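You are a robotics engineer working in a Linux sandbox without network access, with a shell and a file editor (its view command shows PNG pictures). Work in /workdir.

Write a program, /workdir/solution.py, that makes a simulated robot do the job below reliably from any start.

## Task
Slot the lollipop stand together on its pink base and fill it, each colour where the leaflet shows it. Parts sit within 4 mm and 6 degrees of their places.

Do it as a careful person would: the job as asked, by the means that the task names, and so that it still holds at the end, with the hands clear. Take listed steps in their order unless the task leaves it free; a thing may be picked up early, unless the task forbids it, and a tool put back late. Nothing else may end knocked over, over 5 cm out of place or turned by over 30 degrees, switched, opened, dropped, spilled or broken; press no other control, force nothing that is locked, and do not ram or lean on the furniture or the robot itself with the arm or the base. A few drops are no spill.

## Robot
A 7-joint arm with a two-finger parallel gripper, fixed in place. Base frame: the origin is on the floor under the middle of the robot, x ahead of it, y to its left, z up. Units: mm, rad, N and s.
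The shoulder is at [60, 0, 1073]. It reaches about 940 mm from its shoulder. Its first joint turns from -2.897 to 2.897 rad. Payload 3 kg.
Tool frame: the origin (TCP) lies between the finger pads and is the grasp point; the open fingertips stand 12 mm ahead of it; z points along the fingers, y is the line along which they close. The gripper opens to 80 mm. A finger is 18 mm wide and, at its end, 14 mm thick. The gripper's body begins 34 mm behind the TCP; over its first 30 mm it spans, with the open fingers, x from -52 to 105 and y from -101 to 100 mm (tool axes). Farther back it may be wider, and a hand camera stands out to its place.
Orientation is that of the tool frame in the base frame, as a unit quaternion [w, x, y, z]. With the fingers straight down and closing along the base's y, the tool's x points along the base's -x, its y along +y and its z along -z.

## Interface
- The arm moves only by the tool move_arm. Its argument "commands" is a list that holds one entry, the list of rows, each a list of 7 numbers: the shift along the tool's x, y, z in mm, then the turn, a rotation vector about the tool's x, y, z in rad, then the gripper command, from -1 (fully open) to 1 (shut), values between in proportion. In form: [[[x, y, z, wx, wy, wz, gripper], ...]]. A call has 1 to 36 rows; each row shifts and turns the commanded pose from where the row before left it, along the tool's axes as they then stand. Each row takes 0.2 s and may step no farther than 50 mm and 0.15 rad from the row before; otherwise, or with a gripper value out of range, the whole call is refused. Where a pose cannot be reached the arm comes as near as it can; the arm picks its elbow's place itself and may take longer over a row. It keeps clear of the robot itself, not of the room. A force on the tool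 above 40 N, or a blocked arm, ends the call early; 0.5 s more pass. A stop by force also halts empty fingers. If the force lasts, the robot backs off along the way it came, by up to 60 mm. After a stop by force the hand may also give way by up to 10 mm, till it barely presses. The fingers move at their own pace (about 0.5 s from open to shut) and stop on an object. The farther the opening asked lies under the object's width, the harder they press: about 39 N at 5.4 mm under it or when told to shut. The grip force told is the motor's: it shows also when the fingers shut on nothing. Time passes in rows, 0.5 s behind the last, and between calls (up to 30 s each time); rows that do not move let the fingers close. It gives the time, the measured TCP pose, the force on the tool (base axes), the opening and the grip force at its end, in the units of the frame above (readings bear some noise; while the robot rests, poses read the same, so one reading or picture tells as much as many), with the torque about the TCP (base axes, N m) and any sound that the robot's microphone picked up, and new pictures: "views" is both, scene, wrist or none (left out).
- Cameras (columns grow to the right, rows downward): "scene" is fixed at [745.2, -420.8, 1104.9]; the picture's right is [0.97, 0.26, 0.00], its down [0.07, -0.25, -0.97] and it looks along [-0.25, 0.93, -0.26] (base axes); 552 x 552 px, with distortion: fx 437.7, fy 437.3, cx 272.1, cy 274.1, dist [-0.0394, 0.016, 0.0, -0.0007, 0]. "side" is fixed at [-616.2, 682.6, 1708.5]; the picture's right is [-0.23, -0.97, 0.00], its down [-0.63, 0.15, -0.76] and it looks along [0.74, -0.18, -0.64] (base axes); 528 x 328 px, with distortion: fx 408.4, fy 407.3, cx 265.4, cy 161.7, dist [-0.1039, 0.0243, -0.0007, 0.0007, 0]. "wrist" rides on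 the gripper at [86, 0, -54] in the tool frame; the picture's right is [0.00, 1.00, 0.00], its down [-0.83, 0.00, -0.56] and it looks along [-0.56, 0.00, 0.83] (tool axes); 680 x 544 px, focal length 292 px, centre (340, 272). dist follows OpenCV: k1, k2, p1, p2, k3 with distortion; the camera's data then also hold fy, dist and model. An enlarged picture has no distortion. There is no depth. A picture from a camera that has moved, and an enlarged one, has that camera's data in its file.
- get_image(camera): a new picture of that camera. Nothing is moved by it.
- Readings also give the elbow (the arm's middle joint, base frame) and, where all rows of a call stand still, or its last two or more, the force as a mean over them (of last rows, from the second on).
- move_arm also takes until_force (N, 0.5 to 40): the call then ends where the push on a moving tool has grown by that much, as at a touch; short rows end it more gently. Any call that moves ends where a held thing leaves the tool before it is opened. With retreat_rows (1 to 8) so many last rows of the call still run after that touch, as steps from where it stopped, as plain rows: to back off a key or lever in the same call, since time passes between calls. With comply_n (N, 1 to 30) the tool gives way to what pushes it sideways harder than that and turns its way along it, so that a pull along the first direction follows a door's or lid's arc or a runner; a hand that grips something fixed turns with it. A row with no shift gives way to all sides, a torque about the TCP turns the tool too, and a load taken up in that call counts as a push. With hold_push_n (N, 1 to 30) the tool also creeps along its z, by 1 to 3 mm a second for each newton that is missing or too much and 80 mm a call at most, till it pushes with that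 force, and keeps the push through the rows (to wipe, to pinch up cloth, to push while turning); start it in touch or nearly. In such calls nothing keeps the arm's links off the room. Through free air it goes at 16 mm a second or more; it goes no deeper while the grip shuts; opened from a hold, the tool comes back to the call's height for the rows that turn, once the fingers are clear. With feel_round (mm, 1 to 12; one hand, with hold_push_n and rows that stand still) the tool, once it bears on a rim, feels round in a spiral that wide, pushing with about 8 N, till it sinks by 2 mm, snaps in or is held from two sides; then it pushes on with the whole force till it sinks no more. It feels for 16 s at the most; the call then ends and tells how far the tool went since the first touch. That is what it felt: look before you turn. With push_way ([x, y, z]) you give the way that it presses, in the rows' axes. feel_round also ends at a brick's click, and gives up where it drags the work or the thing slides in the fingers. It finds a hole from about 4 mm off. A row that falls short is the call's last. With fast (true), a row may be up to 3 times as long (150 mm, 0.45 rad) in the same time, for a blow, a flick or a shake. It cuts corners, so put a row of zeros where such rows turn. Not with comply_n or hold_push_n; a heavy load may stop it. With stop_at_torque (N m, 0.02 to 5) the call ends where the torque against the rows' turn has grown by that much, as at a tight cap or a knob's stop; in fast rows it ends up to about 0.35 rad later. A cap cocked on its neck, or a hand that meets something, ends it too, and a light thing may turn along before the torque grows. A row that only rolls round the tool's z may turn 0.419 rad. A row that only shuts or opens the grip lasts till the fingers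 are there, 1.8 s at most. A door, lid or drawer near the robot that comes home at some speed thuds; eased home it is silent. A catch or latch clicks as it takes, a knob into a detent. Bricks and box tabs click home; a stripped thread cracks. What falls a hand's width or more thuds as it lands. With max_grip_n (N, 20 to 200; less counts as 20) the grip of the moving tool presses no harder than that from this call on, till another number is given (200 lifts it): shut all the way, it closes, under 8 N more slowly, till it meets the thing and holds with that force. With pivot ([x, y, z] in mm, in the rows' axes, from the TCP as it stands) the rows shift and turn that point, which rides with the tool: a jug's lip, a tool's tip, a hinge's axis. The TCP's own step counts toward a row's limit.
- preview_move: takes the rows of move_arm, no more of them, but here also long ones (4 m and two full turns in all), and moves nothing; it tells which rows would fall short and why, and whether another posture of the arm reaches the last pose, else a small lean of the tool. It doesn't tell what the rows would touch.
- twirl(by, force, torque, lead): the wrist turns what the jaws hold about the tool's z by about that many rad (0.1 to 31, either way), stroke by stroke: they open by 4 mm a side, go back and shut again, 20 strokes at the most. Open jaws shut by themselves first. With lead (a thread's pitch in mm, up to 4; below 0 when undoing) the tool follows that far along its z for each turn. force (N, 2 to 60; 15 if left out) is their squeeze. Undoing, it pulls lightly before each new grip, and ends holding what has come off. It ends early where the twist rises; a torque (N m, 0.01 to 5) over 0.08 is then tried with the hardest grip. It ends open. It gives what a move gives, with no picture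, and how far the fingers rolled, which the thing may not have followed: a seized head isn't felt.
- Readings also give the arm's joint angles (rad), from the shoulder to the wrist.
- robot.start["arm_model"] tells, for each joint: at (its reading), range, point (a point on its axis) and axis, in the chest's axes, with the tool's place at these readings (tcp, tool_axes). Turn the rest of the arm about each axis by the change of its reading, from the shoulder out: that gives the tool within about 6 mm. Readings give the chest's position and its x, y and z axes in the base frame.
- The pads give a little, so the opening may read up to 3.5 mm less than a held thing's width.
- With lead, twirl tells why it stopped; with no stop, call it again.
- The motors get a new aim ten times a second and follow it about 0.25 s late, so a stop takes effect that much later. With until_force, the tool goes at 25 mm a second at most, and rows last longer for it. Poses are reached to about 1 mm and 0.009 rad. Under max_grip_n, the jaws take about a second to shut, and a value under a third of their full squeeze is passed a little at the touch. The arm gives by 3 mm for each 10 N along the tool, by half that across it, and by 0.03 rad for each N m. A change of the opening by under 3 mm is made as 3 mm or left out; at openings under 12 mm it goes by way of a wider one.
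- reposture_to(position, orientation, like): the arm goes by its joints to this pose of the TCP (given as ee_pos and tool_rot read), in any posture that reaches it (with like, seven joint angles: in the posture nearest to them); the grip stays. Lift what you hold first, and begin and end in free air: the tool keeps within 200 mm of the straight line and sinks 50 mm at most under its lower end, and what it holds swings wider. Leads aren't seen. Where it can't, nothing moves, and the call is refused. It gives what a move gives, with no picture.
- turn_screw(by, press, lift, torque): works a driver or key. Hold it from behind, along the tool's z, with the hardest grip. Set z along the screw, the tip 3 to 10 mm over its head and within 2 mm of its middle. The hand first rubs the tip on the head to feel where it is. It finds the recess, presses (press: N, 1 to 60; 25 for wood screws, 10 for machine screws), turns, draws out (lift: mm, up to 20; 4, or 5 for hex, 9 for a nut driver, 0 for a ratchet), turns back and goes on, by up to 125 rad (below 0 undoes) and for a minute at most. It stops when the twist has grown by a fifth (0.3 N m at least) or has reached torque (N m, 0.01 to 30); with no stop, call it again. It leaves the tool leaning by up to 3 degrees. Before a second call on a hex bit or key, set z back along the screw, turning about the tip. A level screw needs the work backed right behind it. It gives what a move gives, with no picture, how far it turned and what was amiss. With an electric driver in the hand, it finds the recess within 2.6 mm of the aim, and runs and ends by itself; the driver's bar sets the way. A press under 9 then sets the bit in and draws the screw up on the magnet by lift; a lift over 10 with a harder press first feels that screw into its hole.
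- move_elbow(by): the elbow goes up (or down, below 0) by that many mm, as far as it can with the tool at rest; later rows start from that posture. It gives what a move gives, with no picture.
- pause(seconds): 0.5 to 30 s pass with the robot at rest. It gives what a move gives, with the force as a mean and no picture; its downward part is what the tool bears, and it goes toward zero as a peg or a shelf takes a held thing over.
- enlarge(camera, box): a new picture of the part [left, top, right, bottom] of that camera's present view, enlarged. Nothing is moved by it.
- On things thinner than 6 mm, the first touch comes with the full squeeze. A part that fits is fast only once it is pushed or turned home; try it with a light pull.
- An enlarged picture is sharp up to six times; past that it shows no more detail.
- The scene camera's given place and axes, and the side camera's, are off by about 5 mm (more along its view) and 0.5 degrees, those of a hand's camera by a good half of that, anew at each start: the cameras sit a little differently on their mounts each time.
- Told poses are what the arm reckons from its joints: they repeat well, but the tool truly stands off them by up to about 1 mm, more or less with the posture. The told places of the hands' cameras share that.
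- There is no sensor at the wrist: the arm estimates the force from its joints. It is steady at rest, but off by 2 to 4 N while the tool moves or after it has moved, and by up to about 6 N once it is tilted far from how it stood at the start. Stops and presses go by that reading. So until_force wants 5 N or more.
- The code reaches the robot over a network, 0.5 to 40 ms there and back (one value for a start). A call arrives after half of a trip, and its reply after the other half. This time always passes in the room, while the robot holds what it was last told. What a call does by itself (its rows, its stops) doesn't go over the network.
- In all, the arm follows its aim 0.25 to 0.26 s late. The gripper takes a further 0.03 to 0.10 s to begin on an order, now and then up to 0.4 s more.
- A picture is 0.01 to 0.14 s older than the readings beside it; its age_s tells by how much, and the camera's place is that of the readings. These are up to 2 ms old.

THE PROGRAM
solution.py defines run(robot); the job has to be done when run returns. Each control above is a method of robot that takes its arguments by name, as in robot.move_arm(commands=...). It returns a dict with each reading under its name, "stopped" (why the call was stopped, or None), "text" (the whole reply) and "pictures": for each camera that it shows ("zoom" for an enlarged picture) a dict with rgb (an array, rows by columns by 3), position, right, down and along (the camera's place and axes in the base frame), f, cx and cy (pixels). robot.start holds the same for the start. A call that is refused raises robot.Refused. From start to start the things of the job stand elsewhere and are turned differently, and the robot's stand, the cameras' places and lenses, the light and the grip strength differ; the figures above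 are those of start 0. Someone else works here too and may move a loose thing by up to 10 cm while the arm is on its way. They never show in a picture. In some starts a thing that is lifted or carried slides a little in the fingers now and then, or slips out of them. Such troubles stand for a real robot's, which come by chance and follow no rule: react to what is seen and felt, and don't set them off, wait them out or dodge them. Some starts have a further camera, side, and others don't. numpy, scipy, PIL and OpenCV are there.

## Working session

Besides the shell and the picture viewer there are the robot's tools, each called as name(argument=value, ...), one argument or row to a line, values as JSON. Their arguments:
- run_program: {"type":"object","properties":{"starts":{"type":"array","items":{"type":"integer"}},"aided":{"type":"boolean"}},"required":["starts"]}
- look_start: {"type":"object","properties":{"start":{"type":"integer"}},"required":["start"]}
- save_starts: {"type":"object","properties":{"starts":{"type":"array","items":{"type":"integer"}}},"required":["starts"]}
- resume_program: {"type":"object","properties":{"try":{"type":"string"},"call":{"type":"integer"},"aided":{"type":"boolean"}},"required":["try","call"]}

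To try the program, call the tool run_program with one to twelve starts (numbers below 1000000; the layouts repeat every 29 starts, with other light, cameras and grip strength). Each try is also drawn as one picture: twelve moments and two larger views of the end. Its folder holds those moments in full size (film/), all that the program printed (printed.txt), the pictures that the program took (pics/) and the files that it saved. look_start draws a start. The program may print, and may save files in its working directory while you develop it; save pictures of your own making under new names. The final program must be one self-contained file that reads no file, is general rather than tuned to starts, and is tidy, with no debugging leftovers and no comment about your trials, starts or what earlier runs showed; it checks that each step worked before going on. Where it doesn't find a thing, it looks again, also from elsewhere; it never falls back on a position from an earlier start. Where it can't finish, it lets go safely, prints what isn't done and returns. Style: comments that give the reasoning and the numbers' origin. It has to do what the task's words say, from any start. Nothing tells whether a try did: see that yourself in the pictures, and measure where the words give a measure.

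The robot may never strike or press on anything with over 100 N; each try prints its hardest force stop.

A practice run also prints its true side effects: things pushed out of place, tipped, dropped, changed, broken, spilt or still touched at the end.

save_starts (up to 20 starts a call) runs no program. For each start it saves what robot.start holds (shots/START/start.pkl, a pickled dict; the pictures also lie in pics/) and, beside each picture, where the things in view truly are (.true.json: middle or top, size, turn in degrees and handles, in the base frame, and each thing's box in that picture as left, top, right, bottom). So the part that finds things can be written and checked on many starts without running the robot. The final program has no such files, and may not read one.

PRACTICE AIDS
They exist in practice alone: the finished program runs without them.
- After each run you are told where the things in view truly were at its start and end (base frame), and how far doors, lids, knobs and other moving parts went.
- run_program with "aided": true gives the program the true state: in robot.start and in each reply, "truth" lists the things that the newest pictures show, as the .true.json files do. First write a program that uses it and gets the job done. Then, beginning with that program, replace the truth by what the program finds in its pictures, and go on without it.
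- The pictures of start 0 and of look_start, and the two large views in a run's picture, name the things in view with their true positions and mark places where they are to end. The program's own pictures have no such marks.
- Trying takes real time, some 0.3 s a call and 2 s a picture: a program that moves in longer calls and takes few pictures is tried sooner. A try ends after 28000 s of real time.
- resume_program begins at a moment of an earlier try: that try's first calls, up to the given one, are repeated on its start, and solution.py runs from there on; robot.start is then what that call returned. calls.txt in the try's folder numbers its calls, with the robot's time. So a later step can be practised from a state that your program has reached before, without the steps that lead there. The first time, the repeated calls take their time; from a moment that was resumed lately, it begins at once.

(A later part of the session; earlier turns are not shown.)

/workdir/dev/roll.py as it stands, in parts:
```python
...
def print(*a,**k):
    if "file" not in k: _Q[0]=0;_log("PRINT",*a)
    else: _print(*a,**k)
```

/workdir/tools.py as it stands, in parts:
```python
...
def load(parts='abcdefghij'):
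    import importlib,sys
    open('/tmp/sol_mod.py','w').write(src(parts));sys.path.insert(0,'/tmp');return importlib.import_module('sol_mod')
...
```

View /workdir/runs/048_start2021/film.png

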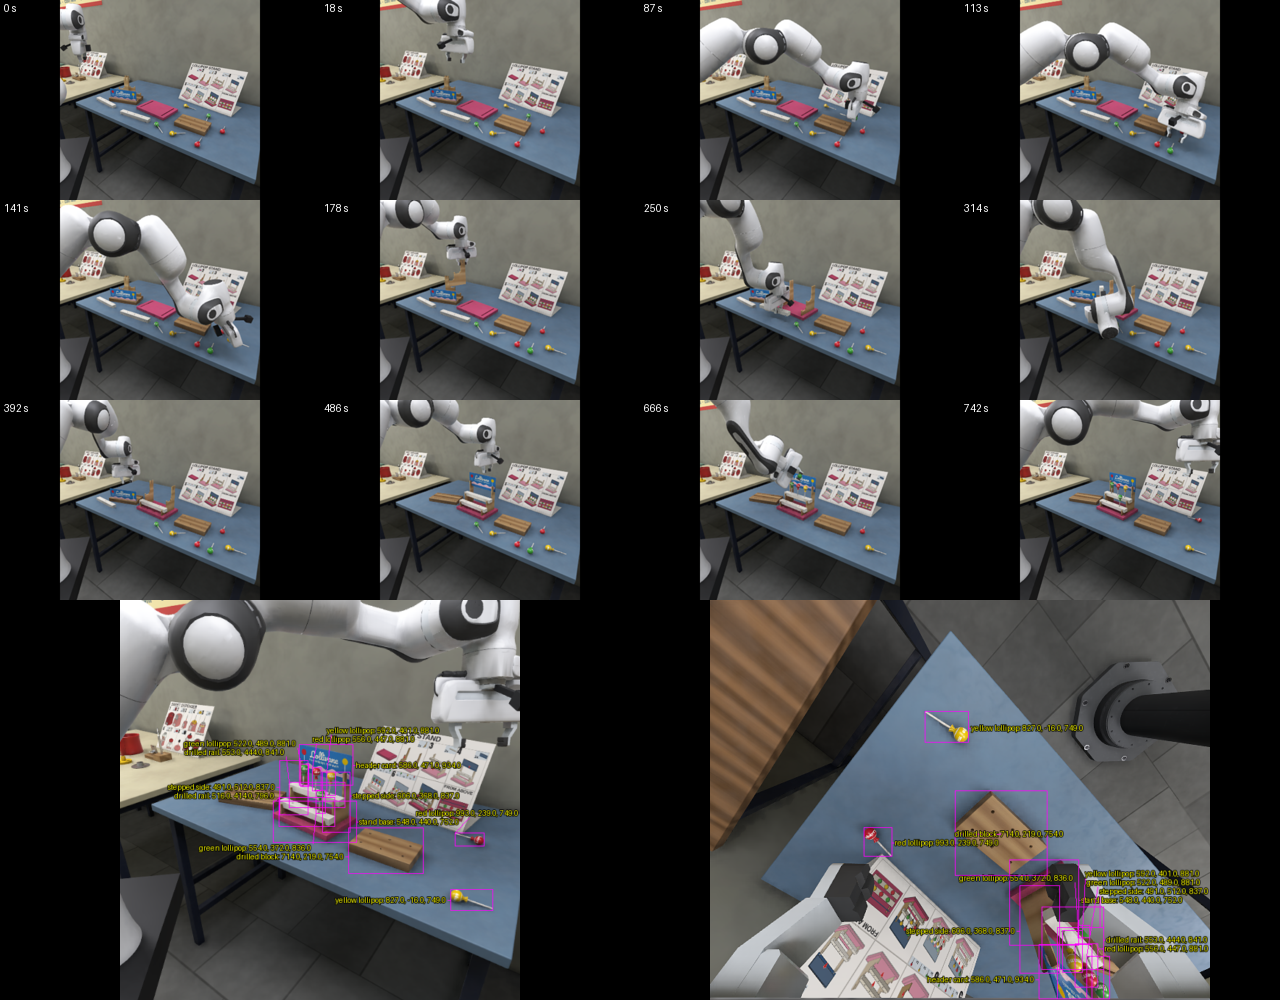

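```bash
cd /workdir && cat src/i_job.py
```

```text
# ---------------------------------------------------------------------------------------------------------------------
# The job
# ---------------------------------------------------------------------------------------------------------------------

TOUCH = 9.0  # N; the force reading is off by up to 4 N on the move
AWKWARD = 4.5  # a dearer grip than this is so cramped that the thing is better laid elsewhere first
PATIENCE = 30  # steps without a further place being filled


class Job:
    def __init__(self, robot):
        self.arm, self.scene, self.stand = Arm(robot), Scene(), None
        self.held, self.hold = None, None  # the thing in the hand and its pose in the tool frame
        self.sag = 0  # how much lower than that it may hang
        self.pick, self.origin = None, None  # how and from what pose it was taken
        self.to_blame = []  # the posture to blame if something now goes wrong
        self.trouble = None  # the last Retry, until things have been looked at again
        self.unseen = []  # the places that the last inspection could not judge
        self.way_is_clear = self.approved = False

    def planner(self, but=(), also=()):
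        things = [thing for thing in (*self.scene.things, *also) if thing not in (*but, self.held)]
        return Planner(self.arm.kinematics, self.scene, things)

    @property
    def base(self):
        return self.scene.all(BASE)[0]

    def loose(self, shape):
        return [thing for thing in self.scene.all(shape) if thing not in self.stand.things]

    def lost(self, thing, why):
        """Forgets a thing whose place is no longer known, and gives the Retry that has it looked for."""
        self.scene.things.remove(thing)
        return Retry(f"the {thing.shape.name} {why}")

    # Moving ----------------------------------------------------------------------------------------------------------

    def check_hold(self):
        if self.held:
            self.held.pose = self.arm.tool @ self.hold
            if self.arm.opening < 0.4 * self.pick.width:
                thing, self.held = self.held, None
                raise self.lost(thing, "has slipped out")

    def move(self, goal, **options):
        self.arm.move(goal, **options)
        self.check_hold()

    def travel(self, posture):
        balls = hand_balls(round(self.arm.opening))
        if self.held:
            load = self.held.shape.balls
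            sagging = inv(self.arm.tool) @ raised(self.held.pose, -self.sag)
            balls = np.vstack([balls, np.c_[carry(sagging, load[:, :3]), load[:, 3]]])
        self.to_blame = [posture]
        for leg in self.planner().route(self.arm.posture, posture, balls, bool(self.held)):
            self.arm.swing_through(leg)
            if not self.arm.stopped and (self.arm.short or np.abs(self.arm.posture - leg[-1]).max() > 0.35):
                self.arm.reposture(leg[-1])
            self.check_hold()
            if self.arm.short:
                raise Retry("the arm was stopped on its way")

    # Looking ---------------------------------------------------------------------------------------------------------

    def look_down(self, point, yaw=0, tilt=0.1):
        """A list of one view of a point, or of none. It is taken from over shoulder height, above all on a table."""
        shoulder, planner = self.arm.kinematics.shoulder, self.planner()
        out = (point - shoulder) * [1, 1, 0]
        for radius in np.arange(np.clip(norm(out), 520, 850), 400, -40):
            tool = (shift(shoulder + radius * unit(out) + 30 * Z) @ turn((heading(out) + yaw * DEG) * Z)
                    @ shift((330 * tilt - 150) * X) @ turn(tilt * Y) @ DOWN)  # the point is then in mid picture
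            reach = planner.for_arm(planner.for_hand(backed(tool, -STAND_OFF), 66, 0))
            if reach.cost < AWKWARD:
                with contextlib.suppress(NoWay):
                    self.travel(reach.empty)
                    self.to_blame = []
                    return [self.arm.look()]
        return []

    def look_round(self, point):
        """Views of a point from the left, from above and from the right."""
        return self.look_down(point, -80, 0.2) + self.look_down(point, 0, 0.5) + self.look_down(point, 80, 0.2)

    def beside(self, point, degrees, radius=600):
        """A point at a handy distance from the shoulder, that much further round it."""
        shoulder = self.arm.kinematics.shoulder
        return shoulder + radius * level(heading(point - shoulder) + degrees * DEG)

    def find_base(self):
        """Looks round for the base, first where the room camera sees pink. Learns the camera's place and the table."""
        overview, first = View(self.arm.picture("scene"), Camera()), self.arm.tool[:3, 3]
        for _, middle, _ in blobs(overview, "pink", 7)[:1]:
            first = overview.at_height(middle, self.arm.kinematics.shoulder[2] - 300)  # at about a table's height
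        for aside in (0, 30, -30, 60, -60, 90, -90, 120, -120):
            for eye, direction in base_rays(self.look_down(self.beside(first, aside))):
                middle = eye + 400 * direction / max(-direction[2], 0.3)
                self.arm.balance_white()  # again, since the fingers take on some of the colour of what is under them
                views = [view for aside in (-50, -25, 0, 25) for view in self.look_down(self.beside(middle, aside))]
                views += self.look_round(middle)
                rays = base_rays(views)
                middle = meeting_point(rays) if len(rays) > 1 else middle
                for top in Plan(views, middle, 200, middle[2]).matches(["pink"], rectangle(236, 156),
                                                                       rectangle(276, 196))[:1]:
                    base = Thing(BASE, raised(top, -BASE_HEIGHT))
                    for _ in range(2):
                        fit = calibrate(self.arm.camera, base, views)
                        base.pose = fit.pose
                    if fit.good:
                        self.scene.things, self.scene.table_height = [base], base.pose[2, 3]
                        self.scene.table_outline = Plan(views, middle, 900, base.pose[2, 3]).table_outline()
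                        return views
                    self.arm.camera.offset = np.eye(4)
        raise Stuck("the pink base was not found")

    def complete_scene(self, views):
        """Finds what is not known yet, looking from further places for as long as something is missing."""
        self.scene.find_missing(views)
        for aside, radius in ((-25, 700), (20, 700), (-50, 600), (0, 500), (45, 600), (0, 850)):
            if not self.scene.missing():
                break
            views = views[-3:] + self.look_round(self.beside(self.base.middle, aside, radius))
            self.scene.find_missing(views)

    def survey(self):
        self.arm.set_fingers(80)
        self.arm.balance_white()
        views = self.find_base()
        self.complete_scene(views)
        for leaflet in self.scene.all(LEAFLET):
            rows = read_leaflet(leaflet, views) or read_leaflet(leaflet, self.look_round(carry(leaflet.pose, 150 * X)))
            if rows:
                self.choose_front(rows)
                self.stand = Stand(self.base, rows)
                return
        raise Stuck("the leaflet could not be read")

    def choose_front(self, rows):
        """The base is the same both ways round. The stand faces the arm or the lollipops, unless it is cramped so."""
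        sweets = [thing.middle for thing in self.scene.things if isinstance(thing.shape, Lollipop)]
        front = unit(self.arm.kinematics.shoulder - self.base.middle)
        front += sum(0.1 * unit(sweet - self.base.middle) for sweet in sweets)
        parts = [thing for thing in self.scene.things if isinstance(thing.shape, Part)]

        def cost(pose):
            stand = Stand(Thing(BASE, pose), rows)
            return 2.5 * (pose[:3, 1] @ front > 0) + max(
                self.planner(parts, stand.coming(place)).ease_of(place.shape, stand.due(place))
                for place in stand.places if isinstance(place.shape, Lollipop))

        self.base.pose = min(alike_poses(BASE, self.base.pose), key=cost)

    def look_again(self):
        """Forgets whatever is no longer where it was, and finds it anew."""
        self.arm.set_fingers(80)
        views = self.trouble.views + self.look_round(self.arm.tool[:3, 3])
        if not self.stand.fit(views, self.scene):
            views += self.look_round(self.base.middle)
            self.stand.find(views, self.scene)
        for thing in [thing for thing in self.scene.things if thing not in self.stand.things]:
            fit = fit_things([thing], views, 2, 0.02, boxes_of(self.scene.things, [thing]))
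            if self.scene.gone(thing, thing.pose, views) or (fit.samples > 60 and not fit.good):
                self.scene.things.remove(thing)
            elif fit.support > 0.7 and apart(fit.pose, thing.pose)[0] > 5:  # more than such far views err by
                thing.pose = fit.pose
        for place in self.stand.empty()[:1]:  # a part that slipped out may have fallen into its place
            if place.shape.name in self.scene.missing():
                place.thing = Thing(place.shape, self.stand.due(place))
                if (self.stand.sits(place, views, self.scene)
                        and self.stand.sits(place, self.look_round(self.base.middle), self.scene)):
                    self.scene.things.append(place.thing)
                else:
                    place.thing = None
        self.complete_scene(views)
        self.trouble, self.way_is_clear = None, False

    def fit_stand(self, views):
        if not self.stand.fit(views, self.scene):
            raise Retry("the stand is not where it was")

    def fit_held(self, view, just_taken=False):
        """Measures the thing's pose in the hand, if it is seen. It can slide and pivot along the pads, not across."""
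        shape, tool, screens = self.held.shape, self.arm.tool, boxes_of(self.scene.things, [self.held])
        by_ball = self.pick.width == BALL_WIDTH  # a ball turns every way, but cannot go far and still be held
        turns, views = np.array([0.04] * 3 if by_ball else [0.01, 0.03, 0.01]), [view]

        def fit_from(pose, doubt):
            along = 2 * (min(doubt, 0.75) if by_ball else doubt)
            deeper = 0.1 * along if shape is CARD and view in views else along  # edge on, it shows little of its depth
            return fit_things([Thing(shape, pose)], views, (along, 1, deeper), turns * doubt, screens, tool)

        fit = fit_from(self.held.pose, 1 if just_taken else 0.15)
        if fit.support < 0.7 and shape is CARD:
            corner = min(carry(self.held.pose, shape.balls[:, :3]), key=lambda point: view.project(point)[1])
            views = self.arm.look_closely(view, [corner, tool[:3, 3]])
            fit = fit_from(self.held.pose, 0.5)
        if fit.support < 0.7 and not (by_ball and self.hold[0, 2] > 0.3):  # a stick that points away shows too little
            down = unit(carry(turn(-turn_of(tool)), -Z) * [1, 0, 1])
            slides, pivots, twists = (((0, 5), range(-54, 55, 18), (0, -14, 14)) if by_ball
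                                      else (range(0, 41, 4), range(-30, 31, 3), (0,)))
            guesses = np.array([tool @ shift(slide * down) @ turn(pivot * DEG * Y) @ turn(twist * DEG * Z) @ self.hold
                                for slide in slides for pivot in pivots for twist in twists])
            if not by_ball:
                filled = colour_share(views, carry_each(guesses, shape.inside), shape.colour, [])
                guesses = [*guesses[len(pivots) // 2::len(pivots)], *guesses[np.argsort(-filled)[:24:2]]]
            fits = [fit_from(self.held.pose, 1)] + [fit_from(fit_from(pose, 3).pose, 1) for pose in guesses]
            least = max(0.7, fit.support + 0.15) if fit.good else 0.55  # hiding edges must not pass for seeing them
            fit = max((other for other in fits if other.good and other.support > least and other.seen > fit.seen + 5),
                      key=lambda other: other.support + other.closeness, default=fit)
        if fit.good and by_ball:  # how far off its tip is has to be told from sizes, so a pixel's error counts
            views = self.arm.look_closely(view, carry(fit.pose, [BALL_RADIUS * Z, -STICK_END * Z]))
            fit = max(fit_from(fit.pose, 0.5), fit, key=lambda other: other.good and other.support > 0.55)
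        if fit.good:
            self.held.pose, self.hold = fit.pose, inv(tool) @ fit.pose
        seen = fit.good or fit.share > 0.6  # most of its edges, though not all that a measurement needs
        self.sag = shape.sag if seen else 60
        return seen

    # Taking and leaving ----------------------------------------------------------------------------------------------

    def approach(self, thing, reach):
        self.arm.set_fingers(reach.gap)
        self.travel(reach.empty)
        tool = reach.tool
        for distance in (20, 0):  # it may be moved at any time, so it is looked at before each leg
            view = self.arm.look()
            fit = self.scene.locate(thing, [view], (2.5, 2.5, 0.7), (0.015, 0.015, 0.04))
            if fit.support < 0.7:
                fit = max(fit, self.scene.locate(thing, [view], 4, 0.08), key=lambda fit: fit.closeness * fit.good)
            change = fit.pose @ inv(thing.pose)
            seen = fit.good and (fit.support > 0.85 or not self.scene.gone(thing, fit.pose, [view]))
            thing.pose = fit.pose if seen else thing.pose
            if not seen or apart(change @ tool, tool)[0] > 7:  # farther than the room that a grip is planned with
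                self.move(backed(tool))
                raise Retry(f"the {thing.shape.name} is not where it was", view)
            tool = shift(carry(change, tool[:3, 3])) @ turn(turn_of(change) * Z) @ shift(-tool[:3, 3]) @ tool
            self.move(backed(tool, distance), step=5, until_force=TOUCH)
            if apart(self.arm.tool, backed(tool, distance))[0] > 4:
                self.move(backed(tool))
                raise Retry(f"something is in the way to the {thing.shape.name}")

    def take(self, thing, pick):
        self.approach(thing, pick)
        self.arm.set_fingers(0)
        if abs(self.arm.opening - pick.width) > min(4, 0.6 * pick.width):
            self.arm.set_fingers(pick.gap)
            self.move(backed(self.arm.aim))
            raise Retry(f"the fingers missed the {thing.shape.name}")
        self.held, self.hold, self.pick, self.origin = thing, inv(self.arm.tool) @ thing.pose, pick, thing.pose
        self.move(raised(self.arm.aim, pick.rise), step=8)
        gripped = inv(self.hold)[:3, 3]
        self.fit_held(self.arm.look(), just_taken=True)
        if norm(carry(self.hold, gripped)) > (4 if thing.shape is CARD else 9):
            self.leave_at(self.origin @ inv(self.hold), pick.gap)
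            raise Retry(f"the {thing.shape.name} has slid in the fingers")

    def release(self, gap):
        self.held.pose, self.held = self.arm.tool @ self.hold, None
        self.arm.set_fingers(self.arm.opening + 0.3)  # takes the squeeze off before the pads part from it
        self.arm.set_fingers(gap)
        self.move(backed(self.arm.aim), step=8)

    def bring_over(self, pose):
        """Carries the held thing to above a pose, and sets the hand anew if it slides. Gives the reach and a view."""
        shape, goals = self.held.shape, alike_poses(self.held.shape, pose)
        for _ in range(4):
            feet = carry(self.hold, shape.feet)
            drop = self.planner().delivery(shape, self.hold, self.pick.width, goals, self.arm.posture)
            if drop.cost >= IMPOSSIBLE:
                break
            self.travel(drop.laden)
            view = self.arm.look()
            self.fit_held(view)
            if norm(carry(self.hold, shape.feet) - feet, axis=1).max() < 8:
                return drop, view
        return None, None

    def leave_at(self, tool, gap):
        """Goes down towards a pose of the hand until the held thing is borne, and lets go."""
        self.move(raised(tool, max(0, self.arm.tool[2, 3] - tool[2, 3])))
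        self.move(raised(tool, -30), step=2.5, until_force=TOUCH)
        self.move(raised(self.arm.tool, 0.3))  # takes the strain off it
        self.release(gap)

    def put_down(self, *spots):
        """Sets the held thing down: at a given spot if that can be done, else at a free one or where it came from."""
        thing = self.held
        free = () if thing.shape in (SIDE, CARD) else itertools.islice(self.planner().free_spots(thing), 40)
        for spot in itertools.chain(spots, (spot for _, spot in free), [self.origin]):
            drop, _ = self.bring_over(spot)
            if drop:
                return self.leave_at(nearest_alike(thing.shape, spot, thing.pose) @ inv(self.hold), drop.gap)
        self.travel(self.pick.laden)
        self.leave_at(self.pick.tool, self.pick.gap)
        raise self.lost(thing, "has turned in the fingers")

    # Slotting in -----------------------------------------------------------------------------------------------------

    def misfit(self, goal):
        """How far each foot of the held thing is from its place."""
        return carry(self.held.pose, self.held.shape.feet) - carry(goal, self.held.shape.feet)

    def goal_of(self, place):
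        return nearest_alike(place.shape, self.stand.opening(place), self.held.pose)

    def sight(self):
        """Measures the held thing and the stand in one picture, so that the camera's errors cancel."""
        view = self.arm.look()
        if not self.fit_held(view):
            raise Retry(f"the {self.held.shape.name} is not seen in the hand")
        if self.held.shape is not SIDE:  # a side this low hides its slot, so the measurement from higher up stands
            self.fit_stand([view])

    def hover(self, place, aside):
        """Brings the feet just over their place. The hand turns only in steps of half a degree, so that comes first."""
        lift = shift(aside * np.cross(Z, self.arm.tool[:3, 1]) + (place.shape.entry + 4) * Z)
        for _ in range(3):
            self.move(lift @ self.goal_of(place) @ inv(self.hold), step=8)
            self.sight()
            above = lift @ self.goal_of(place)
            uneven = np.ptp(self.misfit(above), axis=0).max()
            if uneven < 1.5 and np.all(np.less(apart(self.held.pose, above), (5, 1.5 * DEG))):
                break
        for _ in range(3):
            off = self.misfit(above).mean(0)
            if np.all(np.abs(off) < [0.55, 0.55, 1.5]):
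                break
            self.move(shift(-off) @ self.arm.aim, step=5)

    def lower(self, place):
        """Goes down until something is felt, and tells how high over its place each foot then is."""
        self.move(raised(self.arm.aim, -self.misfit(self.goal_of(place))[:, 2].mean() - 6), step=2, until_force=TOUCH)
        self.sight()
        return self.misfit(self.goal_of(place))[:, 2]

    def seat(self, place):
        drop, view = self.bring_over(self.stand.due(place))
        if not drop:
            raise Retry(f"the grip does not suit the {place.name}")
        self.fit_stand([view])
        for aside in (0, 1, -1, 2, -2):  # along the line of sight, where a picture tells least
            self.hover(place, aside * place.shape.play)
            heights = self.lower(place)
            if -4 < heights.max() < place.shape.home:
                break
            self.move(raised(self.arm.aim, place.shape.entry + 4 - heights.min()))
        else:
            self.move(raised(self.arm.aim, drop.rise - place.shape.entry))
            raise Retry(f"the {place.name} does not go in")
        tool = raised(self.arm.tool, 0.3)
        if isinstance(place.shape, Lollipop):  # it is leant back by most of its play, so as not to topple at random
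            pivot = shift((self.held.pose @ FULCRUM)[:3, 3])
            leaning = (self.base.pose @ turn(-3.2 * DEG * X))[:3, 2]
            tool = pivot @ swing(self.held.pose[:3, 2], leaning) @ inv(pivot) @ tool
        self.move(tool, step=2)
        place.thing = self.held
        self.release(drop.gap)
        place.thing.pose = nearest_alike(place.shape, place.thing.pose, self.stand.due(place))
        self.check_seat(place)

    def check_seat(self, place):
        views = [self.arm.look()]
        if not (self.stand.fit(views, self.scene) and self.stand.sits(place, views, self.scene)):
            self.inspect()

    def straighten_lollipop(self, place):
        """Rolls a lollipop along its row to the middle of its hole, between fingers that close to just its width."""
        planner, along, lean = self.planner([place.thing]), self.base.pose[:3, 0], self.stand.lean(place)
        tools = tools_round(place.thing.pose[:3, 3] - lean[0] / 2 * along, heading(along), range(0, 61, 12))
        reach = cheapest(planner.for_arm(planner.for_hand(backed(tool, BALL_AHEAD), BALL_WIDTH + abs(lean[0]), 0,
                                                          10 - 10 * abs(tool[:3, 1] @ along)), self.arm.posture)
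                         for tool in tools if abs(tool[:3, 1] @ along) > 0.85)[0]
        if reach.cost >= IMPOSSIBLE:
            return
        self.arm.set_fingers(reach.gap)
        self.travel(reach.empty)
        self.fit_stand([self.arm.look()])
        self.move(reach.tool, step=5, until_force=TOUCH)
        lean[0] *= -0.15  # a little past the middle, since the tip stays behind in its corner
        ball = self.stand.opening(place)[:3, 3] + self.base.pose[:3, :2] @ lean
        self.move(self.arm.aim @ shift(carry(inv(self.arm.tool), ball) * Y), step=2)
        self.arm.set_fingers(2 * BALL_RADIUS + 0.3)
        self.arm.set_fingers(reach.gap - 4)
        self.move(backed(reach.tool), step=8)
        self.check_seat(place)

    def straighten_side(self, place):
        """Stands a side up between the fingers. They stop 2 mm short of it, since letting go of a grip can tip it."""
        due, planner, reaches = self.stand.due(place), self.planner(), []
        for angle, roll, lean in itertools.product((0, 180), range(-30, 31, 15), range(-48, 49, 16)):
            slant = np.sin(abs(roll) * DEG)  # a far side is reached only with the fingers slanting across it
            pads = (due @ shift(POST_X, 0, SIDE_HEIGHT - 11 - 12 * slant) @ turn(angle * DEG * Z) @ DOWN
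                    @ turn(roll * DEG * X) @ turn(lean * DEG * Y))
            reach = planner.for_hand(backed(pads, 3), 30 + 50 * slant, 0, (lean / 30) ** 2 + 6 * slant)
            reaches.append(planner.for_arm(reach, self.arm.posture))
        reach = cheapest(reaches)[0]
        if reach.cost >= IMPOSSIBLE:
            return
        self.arm.set_fingers(reach.gap)
        self.travel(reach.empty)
        self.move(reach.tool, step=5, until_force=TOUCH)
        x, y, z = np.abs(due[:3, 1] @ reach.tool[:3, :3])
        self.arm.set_fingers((10 + 18 * (x + z)) / y)  # leaves 10 mm between the nearest corners of the 18 mm pads
        self.arm.robot.pause(seconds=1)
        self.arm.set_fingers(reach.gap)
        self.move(backed(reach.tool))
        self.fit_stand([self.arm.look()])

    # The steps -------------------------------------------------------------------------------------------------------

    def push_out(self, thing):
        """Slides a lollipop away from what keeps the fingers off it, if that can be done."""
        reach, stroke = self.planner([thing]).pushing(thing)
        if reach.cost < IMPOSSIBLE:
            self.approach(thing, reach)
            self.move(shift(stroke) @ self.arm.aim, step=4, until_force=TOUCH)
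            self.move(shift(-3 * unit(stroke)) @ self.arm.aim)
            self.move(backed(self.arm.aim))
            raise self.lost(thing, "had to be pushed into the open")

    def lay_elsewhere(self, thing, place):
        """Lays a thing where it can be taken when its place's turn has come. False if no way to do so is found."""
        planner = self.planner([thing])
        picks = cheapest(map(planner.for_arm, planner.picks(thing, grips_to_shift(thing))))[:12] or [Reach()]
        if picks[0].cost > AWKWARD + 1 and isinstance(thing.shape, Lollipop):
            self.push_out(thing)
        pick, spot = planner.shifting(thing, picks, self.stand.due(place),
                                      self.planner([thing], self.stand.coming(place)))
        if spot is not None:
            self.take(thing, pick)
            self.put_down(spot)
        return spot is not None

    def clear_the_way(self):
        """Goes through the job in thought. What the growing stand would put out of reach is laid elsewhere now."""
        used = []
        for place in self.stand.empty():
            goal, coming = self.stand.due(place), self.stand.coming(place)
            costs = {thing: self.planner([thing, *used], coming).fitting(thing, goal).cost
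                     for thing in self.loose(place.shape) if thing not in used}
            for thing in sorted(costs, key=costs.get)[:1]:
                used.append(thing)
                if costs[thing] > AWKWARD:
                    self.lay_elsewhere(thing, place)
        self.way_is_clear = True

    def fill(self, place):
        picks = {thing: self.planner([thing]).fitting(thing, self.stand.due(place))
                 for thing in self.loose(place.shape)}
        if not picks:
            place.searches_left -= 1
            raise (Retry if place.searches_left else Stuck)(f"no {place.shape.name} is to be seen")
        thing = min(picks, key=lambda thing: picks[thing].cost)
        if picks[thing].cost < IMPOSSIBLE:
            self.take(thing, picks[thing])
            self.seat(place)
        elif not any(self.lay_elsewhere(thing, place) for thing in picks):
            raise Stuck(f"the {place.shape.name} cannot be reached")

    def inspect(self):
        """Looks at the stand from all round. A part that bears others sits right if they do."""
        self.arm.set_fingers(80)
        views = self.look_round(self.base.middle)
        self.fit_stand(views)
        filled, self.unseen = [place for place in self.stand.places if place.thing], []
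        for place in [place for place in filled if not any(place in other.bearers for other in filled)]:
            sits = self.stand.sits(place, views, self.scene)
            if sits is None:  # from further in front, the card hides less
                in_front = place.thing.middle - 80 * self.base.pose[:3, 1]
                sits = self.stand.sits(place, views + self.look_round(in_front), self.scene)
            if sits is None:
                self.unseen.append(place)
            elif not sits:
                place.thing = None
                raise Retry(f"the {place.name} does not sit right", *views)

    def step(self):
        if self.held:
            self.put_down()
        elif not self.stand:
            self.survey()
        elif self.trouble:
            self.look_again()
        elif self.stand.to_straighten():
            place = self.stand.to_straighten()[0]
            place.nudges_left -= 1
            (self.straighten_side if place.shape is SIDE else self.straighten_lollipop)(place)
        elif not self.way_is_clear:
            self.clear_the_way()
        elif self.stand.empty():
            self.fill(self.stand.empty()[0])
        else:
            self.inspect()
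            self.approved = not self.stand.to_straighten()

    def do(self):
        fewest, steps = np.inf, 0
        while not self.approved:
            try:
                self.step()
            except Retry as trouble:
                print("Trying again:", trouble)
                self.trouble = trouble
                self.arm.kinematics.failed += self.to_blame
            steps += 1
            if self.stand and len(self.stand.empty()) < fewest:
                fewest, steps, self.arm.kinematics.failed = len(self.stand.empty()), 0, []
            if steps > PATIENCE:
                raise Stuck("the same step keeps failing")

    def let_go(self):
        """Sets down what is held, by touch where it is if there is no better way, and takes the hand clear."""
        with contextlib.suppress(Retry, Stuck):
            if self.held:
                self.put_down()
        with contextlib.suppress(Retry):
            if self.held:
                lowest = carry(self.held.pose, self.held.shape.balls[:, :3])[:, 2].min()
                self.move(raised(self.arm.aim, self.scene.table_height - lowest), step=5, until_force=TOUCH)
                self.release(self.pick.gap)


def run(robot):
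    job = Job(robot)
    try:
        job.do()
    except (Stuck, robot.Refused) as trouble:
        job.let_go()
        print(f"Not finished: {trouble}.")
    for place in job.stand.places if job.stand else ():
        if not place.thing:
            print(f"The {place.name} is not in place.")
        elif place in job.unseen:
            print(f"The {place.name} could not be checked.")
        elif job.stand.leans(place):
            print(f"The {place.name} may lean too far.")
```

```bash
cd /workdir && tail -32 runs/048_start2021/calls.txt | cut -c1-220; ls runs/048_start2021/pics | tail -24; ls runs/048_start2021/film
```

```text
453 684.2 s get_image
454 686.1 s move_arm
455 688.0 s move_arm
456 691.5 s move_arm
457 695.1 s move_arm
458 698.6 s move_arm
459 702.2 s move_arm
460 705.8 s move_arm
461 708.9 s move_arm
462 710.9 s move_arm
463 713.2 s move_arm
464 713.3 s get_image
465 715.8 s move_arm
466 715.8 s get_image
467 717.7 s move_arm
468 718.8 s move_arm
469 721.0 s move_arm
470 721.0 s get_image
471 721.1 s enlarge
472 721.2 s enlarge
473 724.8 s move_arm
474 726.2 s move_arm
475 729.4 s move_arm
476 729.4 s get_image
477 731.8 s move_arm
478 734.2 s move_arm
479 735.7 s move_arm
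480 735.8 s get_image
481 737.4 s move_arm
482 739.8 s move_arm
483 742.1 s move_arm
484 742.2 s get_image
491_wrist.json
491_wrist.png
492_zoom.json
492_zoom.png
493_zoom.json
493_zoom.png
498_wrist.json
498_wrist.png
510_wrist.json
510_wrist.png
512_wrist.json
512_wrist.png
516_wrist.json
516_wrist.png
517_zoom.json
517_zoom.png
518_zoom.json
518_zoom.png
522_wrist.json
522_wrist.png
526_wrist.json
526_wrist.png
531_wrist.json
531_wrist.png
00_0s.png
01_18s.png
02_87s.png
03_113s.png
04_141s.png
05_178s.png
06_250s.png
07_314s.png
08_392s.png
09_486s.png
10_666s.png
11_742s.png
```

```bash
cd /workdir && cat show.py; D=runs/048_start2021/pics; python3 show.py $D/510_wrist.png $D/516_wrist.png $D/522_wrist.png $D/526_wrist.png; for n in 510 512 516 522 526; do python3 -c "
import json;j=json.load(open('$D/${n}_wrist.json'));print($n,j['position'],j['along'])"; done
```

```text
import sys;from tools import *
import cv2
M=load();s=sys.argv[1];ims=[];sc=1.0
for a in sys.argv[2:]:
    if a.startswith('x'): sc=float(a[1:]);continue
    v,th,D=logged(M,s,int(a.rstrip('r')));im=overlay(M,v,[] if a.endswith('r') else th,sc);cv2.putText(im,a,(5,20),0,.7,(0,255,255),2);ims.append(im)
montage(ims,'v/m.png',max(1,int(2100/(680*sc))))
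510 [843.9, 124.0, 902.0] [0.0194, 0.0226, -0.9996]
512 [859.4, 140.1, 870.3] [0.0165, 0.0223, -0.9996]
516 [867.9, 149.7, 902.9] [0.0164, 0.0224, -0.9996]
522 [753.2, 263.3, 1173.5] [0.1267, -0.3669, -0.9216]
526 [650.6, 89.9, 1192.2] [0.0974, 0.0166, -0.9951]Traceback (most recent call last):
  File "/workdir/show.py", line 6, in <module>
    v,th,D=logged(M,s,int(a.rstrip('r')));im=overlay(M,v,[] if a.endswith('r') else th,sc);cv2.putText(im,a,(5,20),0,.7,(0,255,255),2);ims.append(im)
                      ~~~^^^^^^^^^^^^^^^
ValueError: invalid literal for int() with base 10: 'runs/048_start2021/pics/516_wrist.png'
```

```bash
cd /workdir && cat src/g_planning.py
```

```text
# ---------------------------------------------------------------------------------------------------------------------
# Planning grips and routes
# ---------------------------------------------------------------------------------------------------------------------

IMPOSSIBLE = 1000.0
STAND_OFF = 60.0  # the hand comes in and leaves along its fingers by this much
BALL_WIDTH, BALL_AHEAD = 26.0, 4.5  # a ball sinks into the pads' grooves; held this far out, the tips clear the table
ARM_FOOT, MAST = box(-130, 150, -100, 100, 0, 1000), box(-175, -160, 165, 180, 0, 1600)  # as the room cameras show them


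def crowding(room, least, ample):
    """A cost that grows as the room shrinks from ample to least."""
    return np.where(room < least, IMPOSSIBLE, 3 * np.clip((ample - room) / (ample - least), 0, 1) ** 2)


def raised(pose, height):
    return shift(height * Z) @ pose


def backed(tool, distance=STAND_OFF):
    return tool @ shift(-distance * Z)


def spread_over(poses, balls):
    """Centres (poses, balls, 3) and radii of balls that ride with each of the poses."""
    return carry_each(poses, balls[:, :3]), balls[:, 3]


def tools_round(point, azimuth, tilts):
    """Tool poses at a point, from all sides, with the fingers closing along a level line."""
    return [shift(point) @ turn((azimuth + aside * DEG) * Z) @ turn(tilt * DEG * Y) @ DOWN
            for aside in range(0, 360, 15) for tilt in tilts]


def keeps_off(tool, thing):
    """Whether the hand's body is clear of the thing that its fingers hold."""
    return room_round(*spread_over([tool], HAND_BALLS), thing.boxes)[0] > 4


def grips_to_fit(thing):
    """Cost, tool pose and width of each grip in which the hand camera sees what has to be slotted in."""
    if isinstance(thing.shape, Lollipop):
        # By the ball, the stick slanting towards the camera: its tip is then seen, and the hand keeps off the card.
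        stick = -thing.pose[:3, 2]
        for tool in tools_round(thing.pose[:3, 3], heading(stick), range(-54, 55, 9)):
            x, y, z = stick @ tool[:3, :3]
            slant = np.arctan2(x, z) / DEG
            if abs(y) < 0.55 and 30 < slant < 58:
                yield ((slant - 45) / 14) ** 2 + (y / 0.45) ** 2, backed(tool, BALL_AHEAD), BALL_WIDTH
        return
    if thing.shape is SIDE:  # by the two edges of its post, so that the camera faces the panel
        spots = [(cost, shift(POST_X, 0, SIDE_HEIGHT - depth) @ turn(s * np.pi / 2 * Z))
                 for s in (1, -1) for cost, depth in ((0, 26), (0.5, 17))]
        width, leans = POST_WIDTH, (0, 12, 24, 36, -12, -24)
    else:  # from above and off the middle, so that the camera looks down past the near end
        width, heights, offsets = ((RAIL_WIDTH, (15, 18), (28, 5, 50)) if thing.shape is RAIL
                                   else (CARD_THICKNESS, (CARD_HEIGHT - 26, CARD_HEIGHT - 14), (40, 60)))
        spots = [(abs(x - offsets[0]) / 30 + 0.5 * (z > heights[0]), turn(angle * Z) @ shift(-x, 0, z))
                 for x in offsets for z in heights for angle in (0, np.pi)]
        leans = (0, 12, 24, -12, -24)
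    for (cost, spot), lean in itertools.product(spots, leans):
        tool = thing.pose @ spot @ DOWN @ turn(-lean * DEG * Y)
        if keeps_off(tool, thing):
            yield cost + (lean / 30) ** 2, tool, width


def grips_to_shift(thing):
    """As above, for merely laying a thing elsewhere. Any grip on a rail will do, and any that keeps off a lollipop's
    frill. Panels have none, since they cannot stand on the table."""
    if thing.shape is RAIL:
        upright = rolled(thing.pose, -quarters_over(thing))
        width, height = (RAIL_HEIGHT, 20) if quarters_over(thing) % 2 else (RAIL_WIDTH, 16)
        for x, angle, lean in itertools.product(range(-96, 97, 24), (0, np.pi), range(-48, 49, 12)):
            tool = upright @ shift(x, 0, height) @ turn(angle * Z) @ DOWN @ turn(lean * DEG * Y)
            if keeps_off(tool, thing):
                yield abs(x) / 50 + (lean / 30) ** 2, tool, width
    if not isinstance(thing.shape, Lollipop):
        return
    stick, fingers = -thing.pose[:3, 2], finger_boxes(BALL_WIDTH) + finger_boxes(BALL_WIDTH + 14)
    frill = np.array([[*FRILL_RADIUS * level(angle)[:2], -STICK_START, 0] for angle in np.arange(0, 360, 30) * DEG]
                     + [[0, 0, -down, STICK_RADIUS] for down in range(24, 50, 3)])
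    for tool in tools_round(thing.pose[:3, 3], heading(stick), range(-48, 49, 12)):
        sideways, steepness = abs(stick @ tool[:3, 1]), -tool[2, 2]
        if sideways < 0.05:
            yield 4 + 6 * (1 - steepness), shift((STICK_START + 12) * stick) @ backed(tool, 6), 2 * STICK_RADIUS
        away = -unit(stick - (stick @ tool[:3, 1]) * tool[:3, 1])
        for aside in (0, 2, 4):  # a slanting grip holds the ball nearer to the pads' edge, and past 45 degrees poorly
            grip = shift(aside * away) @ backed(tool, BALL_AHEAD)
            if room_round(*spread_over([inv(grip) @ thing.pose], frill), fingers)[0] > 0 and keeps_off(grip, thing):
                yield 2 * sideways + 4 * (sideways > 0.75) + 3 * (1 - steepness) + aside / 2, grip, BALL_WIDTH
                break


def tools_to_push(thing, way):
    """Cost and pose of the shut fingers behind a lollipop's ball: down by the table, or just over the frill."""
    frame = shift(thing.pose[:3, 3]) @ turn(heading(way) * Z)
    stances = [(roll, pitch, -7) for roll in (0, -20, 20) for pitch in (0, -20, 20)] + [(0, 0, 5.5), (0, 20, 5.5)]
    for (roll, pitch, height), quarter, aside in itertools.product(stances, range(4), (0, -3, 3)):
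        attitude = turn(DEG * (roll * X + pitch * Y)) @ turn(quarter * np.pi / 2 * Z) @ DOWN
        ahead, _, below = np.abs(attitude[:3, :2]) @ [9, 14]  # how far the tips' corners stand out from their middle
        tool = frame @ shift(-BALL_RADIUS - 5 - ahead, aside, height + below) @ backed(attitude, 12)
        if room_round(*spread_over([tool, backed(tool, 20)], hand_balls(0)), thing.boxes).min() > 0.5:
            yield (abs(roll) + abs(pitch)) / 30 + abs(aside) / 6 + 0.3 * (quarter % 2) + 0.5 * (height > 0), tool


def alike_poses(shape, pose):
    """The poses in which a shape fills the same room."""
    count = 24 if isinstance(shape, Lollipop) else 1 if shape is SIDE else 2
    return [pose @ turn(2 * np.pi * k / count * Z) for k in range(count)]


def nearest_alike(shape, pose, near):
    if isinstance(shape, Lollipop):
        return shift(pose[:3, 3]) @ swing(near[:3, 2], pose[:3, 2]) @ shift(-near[:3, 3]) @ near
    return min(alike_poses(shape, pose), key=lambda alike: apart(alike, near)[1])


class Reach(typing.NamedTuple):
    """How the hand takes or leaves a thing."""
    cost: float = IMPOSSIBLE
    tool: np.ndarray = None
    width: float = 0.0  # of the thing between the pads
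    gap: float = 0.0  # of the open fingers
    rise: float = 0.0  # that lifts the thing clear of all else
    empty: np.ndarray = None  # posture from which the empty hand moves in
    laden: np.ndarray = None  # posture with the thing lifted


def cheapest(reaches):
    return sorted(reaches, key=lambda reach: reach.cost)


class Planner:
    """Plans over the scene's table, among the given things."""

    def __init__(self, kinematics, scene, things):
        self.kinematics, self.scene, self.things = kinematics, scene, things
        self.boxes, self.floor = [ARM_FOOT, MAST] + boxes_of(things), scene.table_height

    def room(self, centres, radii):
        return np.minimum(room_round(centres, radii, self.boxes), (centres[..., 2] - radii).min(1) - self.floor)

    def rise_for(self, shape, pose):
        rises = np.arange(40, 141, 10)
        rooms = self.room(*spread_over([raised(pose, rise) for rise in rises], shape.balls))
        return rises[np.argmax(rooms >= min(20, rooms.max()))] + shape.sag

    def for_hand(self, tool, width, rise, cost=0.0):
        """Weighs a pose of the hand alone. Its tips may come close to the table, whose height is known well."""
        way = [backed(tool, distance) for distance in (0, 12, 25, 40, STAND_OFF)]
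        way += [raised(tool, height) for height in np.linspace(0, rise, 5)[1:]]
        cost += crowding(self.room(*spread_over(way, HAND_BALLS)).min(), 4, 16)
        reaches = [Reach()]
        for gap, risk in ((round(width + 14), 0), (round(width + 7), 1)) if cost < IMPOSSIBLE else ():
            fingers = room_round(*spread_over(way, hand_balls(gap)[len(HAND_BALLS):]), self.boxes).min()
            tips = min(pose[2, 3] - np.abs(pose[2, :3]) @ half for pose, half, _ in moved(tool, finger_boxes(gap)))
            risk += crowding(fingers, 0.5, 7) + crowding(tips - self.floor, -1, 1.5)
            reaches.append(Reach(cost + risk, tool, width, gap, rise))
            if risk < 1:
                break
        return cheapest(reaches)[0]

    def for_arm(self, reach, near=None):
        """Adds the best posture of the arm, if need be one near a given posture, and its cost."""
        postures = self.kinematics.postures(reach.tool) if reach.cost < IMPOSSIBLE else []
        if len(postures):
            balls = self.kinematics.arm_balls(postures)[1:]
            costs = self.kinematics.strain(postures) + crowding(self.room(*balls), 8, 45)
            costs += crowding(room_round(*balls, [MAST], within=110), 60, 110)  # the elbow nears it as the hand rises
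            if near is not None:  # swinging the wrist over makes for a long carry
                costs += 0.3 * np.abs(postures[:, 4] - near[4])
            for index in np.argsort(costs)[:12:4]:
                empty, laden = (self.kinematics.follow(postures[index], end)
                                for end in (backed(reach.tool), raised(reach.tool, reach.rise)))
                if costs[index] < IMPOSSIBLE and empty is not None and laden is not None:
                    return reach._replace(cost=reach.cost + costs[index], empty=empty, laden=laden)
        return Reach()

    def delivery(self, shape, hold, width, goals, posture, bound=IMPOSSIBLE):
        """The best way to leave a thing at one of alike goals, given its pose in the tool frame."""
        best, rise = Reach(), self.rise_for(shape, goals[0])
        for reach in cheapest(self.for_hand(goal @ inv(hold), width, rise) for goal in goals):
            if reach.cost < min(best.cost, bound):
                best = cheapest([best, self.for_arm(reach, posture)])[0]
        return best

    def picks(self, thing, grips):
        """The grips for which the hand has room. A thing that lies under another is taken only if need be."""
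        lifted = spread_over([raised(thing.pose, height) for height in (3, 6, 10, 15)], thing.shape.balls)
        covered = room_round(*lifted, boxes_of(t for t in self.things if isinstance(t.shape, Part))).min() < -1.5
        rise = self.rise_for(thing.shape, thing.pose)
        return cheapest(self.for_hand(tool, width, rise, cost + 3 * covered) for cost, tool, width in grips)

    def transfer(self, thing, picks, goals, bound=IMPOSSIBLE):
        """The best of the picks for bringing the thing to a goal, with the cost of the whole."""
        best = Reach()
        for pick in picks:
            pick = self.for_arm(pick) if pick.cost < bound else pick
            if pick.cost < bound:
                hold = inv(pick.tool) @ thing.pose
                drop = self.delivery(thing.shape, hold, pick.width, goals, pick.laden, bound - pick.cost)
                total = pick.cost + drop.cost
                if total < bound:
                    best, bound = pick._replace(cost=total), total - 0.3  # a smaller gain is not worth the search
        return best

    def ease_of(self, shape, goal):
        """The cost of leaving a lollipop at a goal, from the best of some usual grips."""
        holds = {aside: inv(backed(DOWN @ turn(aside * DEG * X) @ turn(-42 * DEG * Y), BALL_AHEAD))
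                 for aside in (0, -22, 22)}
        return min(abs(aside) / 22 + self.delivery(shape, hold, BALL_WIDTH, alike_poses(shape, goal), None).cost
                   for aside, hold in holds.items())

    def fitting(self, thing, goal):
        return self.transfer(thing, self.picks(thing, grips_to_fit(thing)), alike_poses(thing.shape, goal))

    def free_spots(self, thing):
        """Cost and pose of unlike ways for the thing to lie on the table in easy reach, roomy and near ones first."""
        flat = shift(*-thing.pose[:2, 3], 0) @ (on_end if quarters_over(thing) else lying)(thing, self.floor)
        foot = self.kinematics.shoulder * [1, 1, 0]
        spots = [shift(foot + radius * level(azimuth * DEG)) @ turn(yaw * DEG * Z) @ flat
                 for radius in range(380, 760, 45) for azimuth in range(-150, 150, 5) for yaw in range(0, 360, 45)]
        spots = np.array([spot for spot in spots if self.scene.from_edge(spot[:3, 3]) > 55
                          and min(map(self.scene.from_edge, carry(spot, thing.shape.feet))) > 45])
        rooms = room_round(*spread_over(spots, thing.shape.balls), self.boxes)
        costs = crowding(rooms, 15, 55) + norm(spots[:, :3, 3] - thing.pose[:3, 3], axis=1) / 300
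        while costs.min() < IMPOSSIBLE:
            best = np.argmin(costs)
            yield costs[best], spots[best]
            unlike = np.abs(spots - spots[best])
            costs[(unlike[:, :3, :3].max((1, 2)) < 0.1) & (unlike[:, :3, 3].max(1) < 80)] = IMPOSSIBLE

    def strokes(self, thing):
        """Cost and vector of each straight slide that leaves a lollipop's ball with more room for a finger."""
        lengths = np.arange(0, 160, 5)
        for way in map(level, np.arange(0, 360, 5) * DEG):
            centres, radii = spread_over([shift(length * way) @ thing.pose for length in lengths], thing.shape.balls)
            rooms = room_round(centres, radii, self.boxes)
            inside = np.array([self.scene.from_edge(ball) for ball in centres[:, 0]])
            passable = np.logical_and.accumulate((rooms > min(rooms[0], 0) - 1) & (inside >= min(inside[0], 50)))
            gained = np.where(passable, np.minimum(room_round(centres[:, :1], radii[:1], self.boxes), 28), -99)
            if gained.max() > gained[0] + 6:
                length = lengths[np.argmax(gained)]
                yield length / 50 + (28 - gained.max()) / 4, (length + 5) * way

    def pushing(self, thing):
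        """The reach and the stroke by which the shut fingers best slide a lollipop out into the open."""
        best = Reach(), None
        for effort, stroke in sorted(self.strokes(thing), key=lambda entry: entry[0]):
            for cost, tool in tools_to_push(thing, stroke) if effort + 1 < best[0].cost else ():
                if self.room(*spread_over([tool, shift(stroke) @ tool], hand_balls(0))).min() < 1:
                    continue
                way = [shift(share * stroke) @ backed(tool, distance)
                       for share in np.linspace(0, 1, 12) for distance in (0, 25, STAND_OFF)]
                cost += effort + crowding(room_round(*spread_over(way, hand_balls(0)), self.boxes).min(), 1, 8)
                if cost + 1 < best[0].cost and self.for_arm(Reach(0, shift(stroke) @ tool)).cost < AWKWARD:
                    best = min(best, (self.for_arm(Reach(cost, tool)), stroke), key=lambda push: push[0].cost)
        return best

    def shifting(self, thing, picks, goal, later):
        """The pick and the spot for laying a thing where the later planner can best take it for its goal."""
        least, best = IMPOSSIBLE, (Reach(), None)
        for cost, spot in itertools.islice(later.free_spots(thing), 60):
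            if picks[0].cost + cost + 2.5 > least:  # leaving it and taking it again cost that much at best
                break
            cost += min(later.fitting(Thing(thing.shape, spot), goal).cost, 8)  # at worst it is shifted once more
            pick = self.transfer(thing, picks, alike_poses(RAIL, spot) if thing.shape is RAIL else [spot], least - cost)
            if pick.cost + cost < least:
                least, best = pick.cost + cost, (pick, spot)
        return best

    def rooms_in(self, postures, balls):
        """The room round arm, hand and load in each of the postures."""
        tools, centres, radii = self.kinematics.arm_balls(postures)
        return np.minimum(self.room(*spread_over(tools, balls)), self.room(centres, radii))

    def rooms_along(self, postures, balls):
        """The same at every 10 mm or so of moves from each posture to the next."""
        ends = spread_over(self.kinematics.forward(postures)[0], balls)[0]
        counts = 2 + norm(np.diff(ends, axis=0), axis=2).max(1) // 10
        moves = [np.linspace(a, b, int(count)) for a, b, count in zip(postures, postures[1:], counts)]
        return self.rooms_in(np.vstack(moves), balls)

    def skyline(self, postures, points, balls):
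        """The least heights at which to pass over a row of points in about these postures, rising only once."""
        levels = np.arange(points[:, 2].min(), points[:, 2].max() + 200, 20)
        bent = self.kinematics.bend_to(np.repeat(postures, len(levels), 0),
                                       np.array([[x, y, z] for x, y, _ in points for z in levels]))
        blocked = self.rooms_in(bent, balls).reshape(len(points), -1) < 22
        needs = np.r_[points[0, 2], np.where(blocked, levels + 20, levels[0]).max(1), points[-1, 2]]
        return np.minimum(np.maximum.accumulate(needs)[2:], np.maximum.accumulate(needs[::-1])[:1:-1])

    def route(self, start, goal, balls, laden):
        """Legs, each of postures, from start to goal: straight up, round the shoulder as low as is clear, and down."""
        bend_to, shoulder = self.kinematics.bend_to, self.kinematics.shoulder
        ends = self.kinematics.forward([start, goal])[0][:, :3, 3]
        count = 2 + int(max(np.abs(goal - start).max() / 0.4, laden * norm(ends[1] - ends[0]) / 40))
        radii, azimuths, even = (np.linspace(*pair, count) for pair in (
            norm((ends - shoulder)[:, :2], axis=1), heading((ends - shoulder).T), ends[:, 2]))
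        track = shoulder[:2] + np.c_[radii * np.cos(azimuths), radii * np.sin(azimuths)]
        profiles = [even] + [np.full(count, even.max() + rise) for rise in (0, 30, 60, 90, 130, 180, 240)]
        if laden:  # a load is high only where it has to be, so that it would not fall far
            lowest = self.skyline(np.linspace(start, goal, count), np.c_[track, even], balls)
            profiles[:0] = [lowest, lowest + 20, lowest + 40]
        cramped = [max(0, 25 - self.rooms_along([end, end], balls)[0]) for end in (start, goal)]
        best_room, best = 6, None
        for heights in profiles:
            points = np.c_[track, heights]
            up, down = ([posture, *bend_to(np.tile(posture, (4, 1)), np.linspace(end, point, 5)[1:])]
                        for posture, end, point in zip((start, goal), ends, points[[0, -1]]))
            across = bend_to(np.linspace(up[-1], down[-1], count), points)
            room = min(self.rooms_along(leg, balls).min() + excused
                       for leg, excused in zip((up, down, across), (*cramped, 0)))
            if room > best_room:
                best_room, best = room, [up, *(across[k:k + 3] for k in range(0, count - 1, 2)), down[::-1]]
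            if room > 18:
                break
        if best is None:
            raise NoWay("there is no clear way")
        return [leg[1:] for leg in best if norm(leg[-1] - leg[0]) > 0.002]
```

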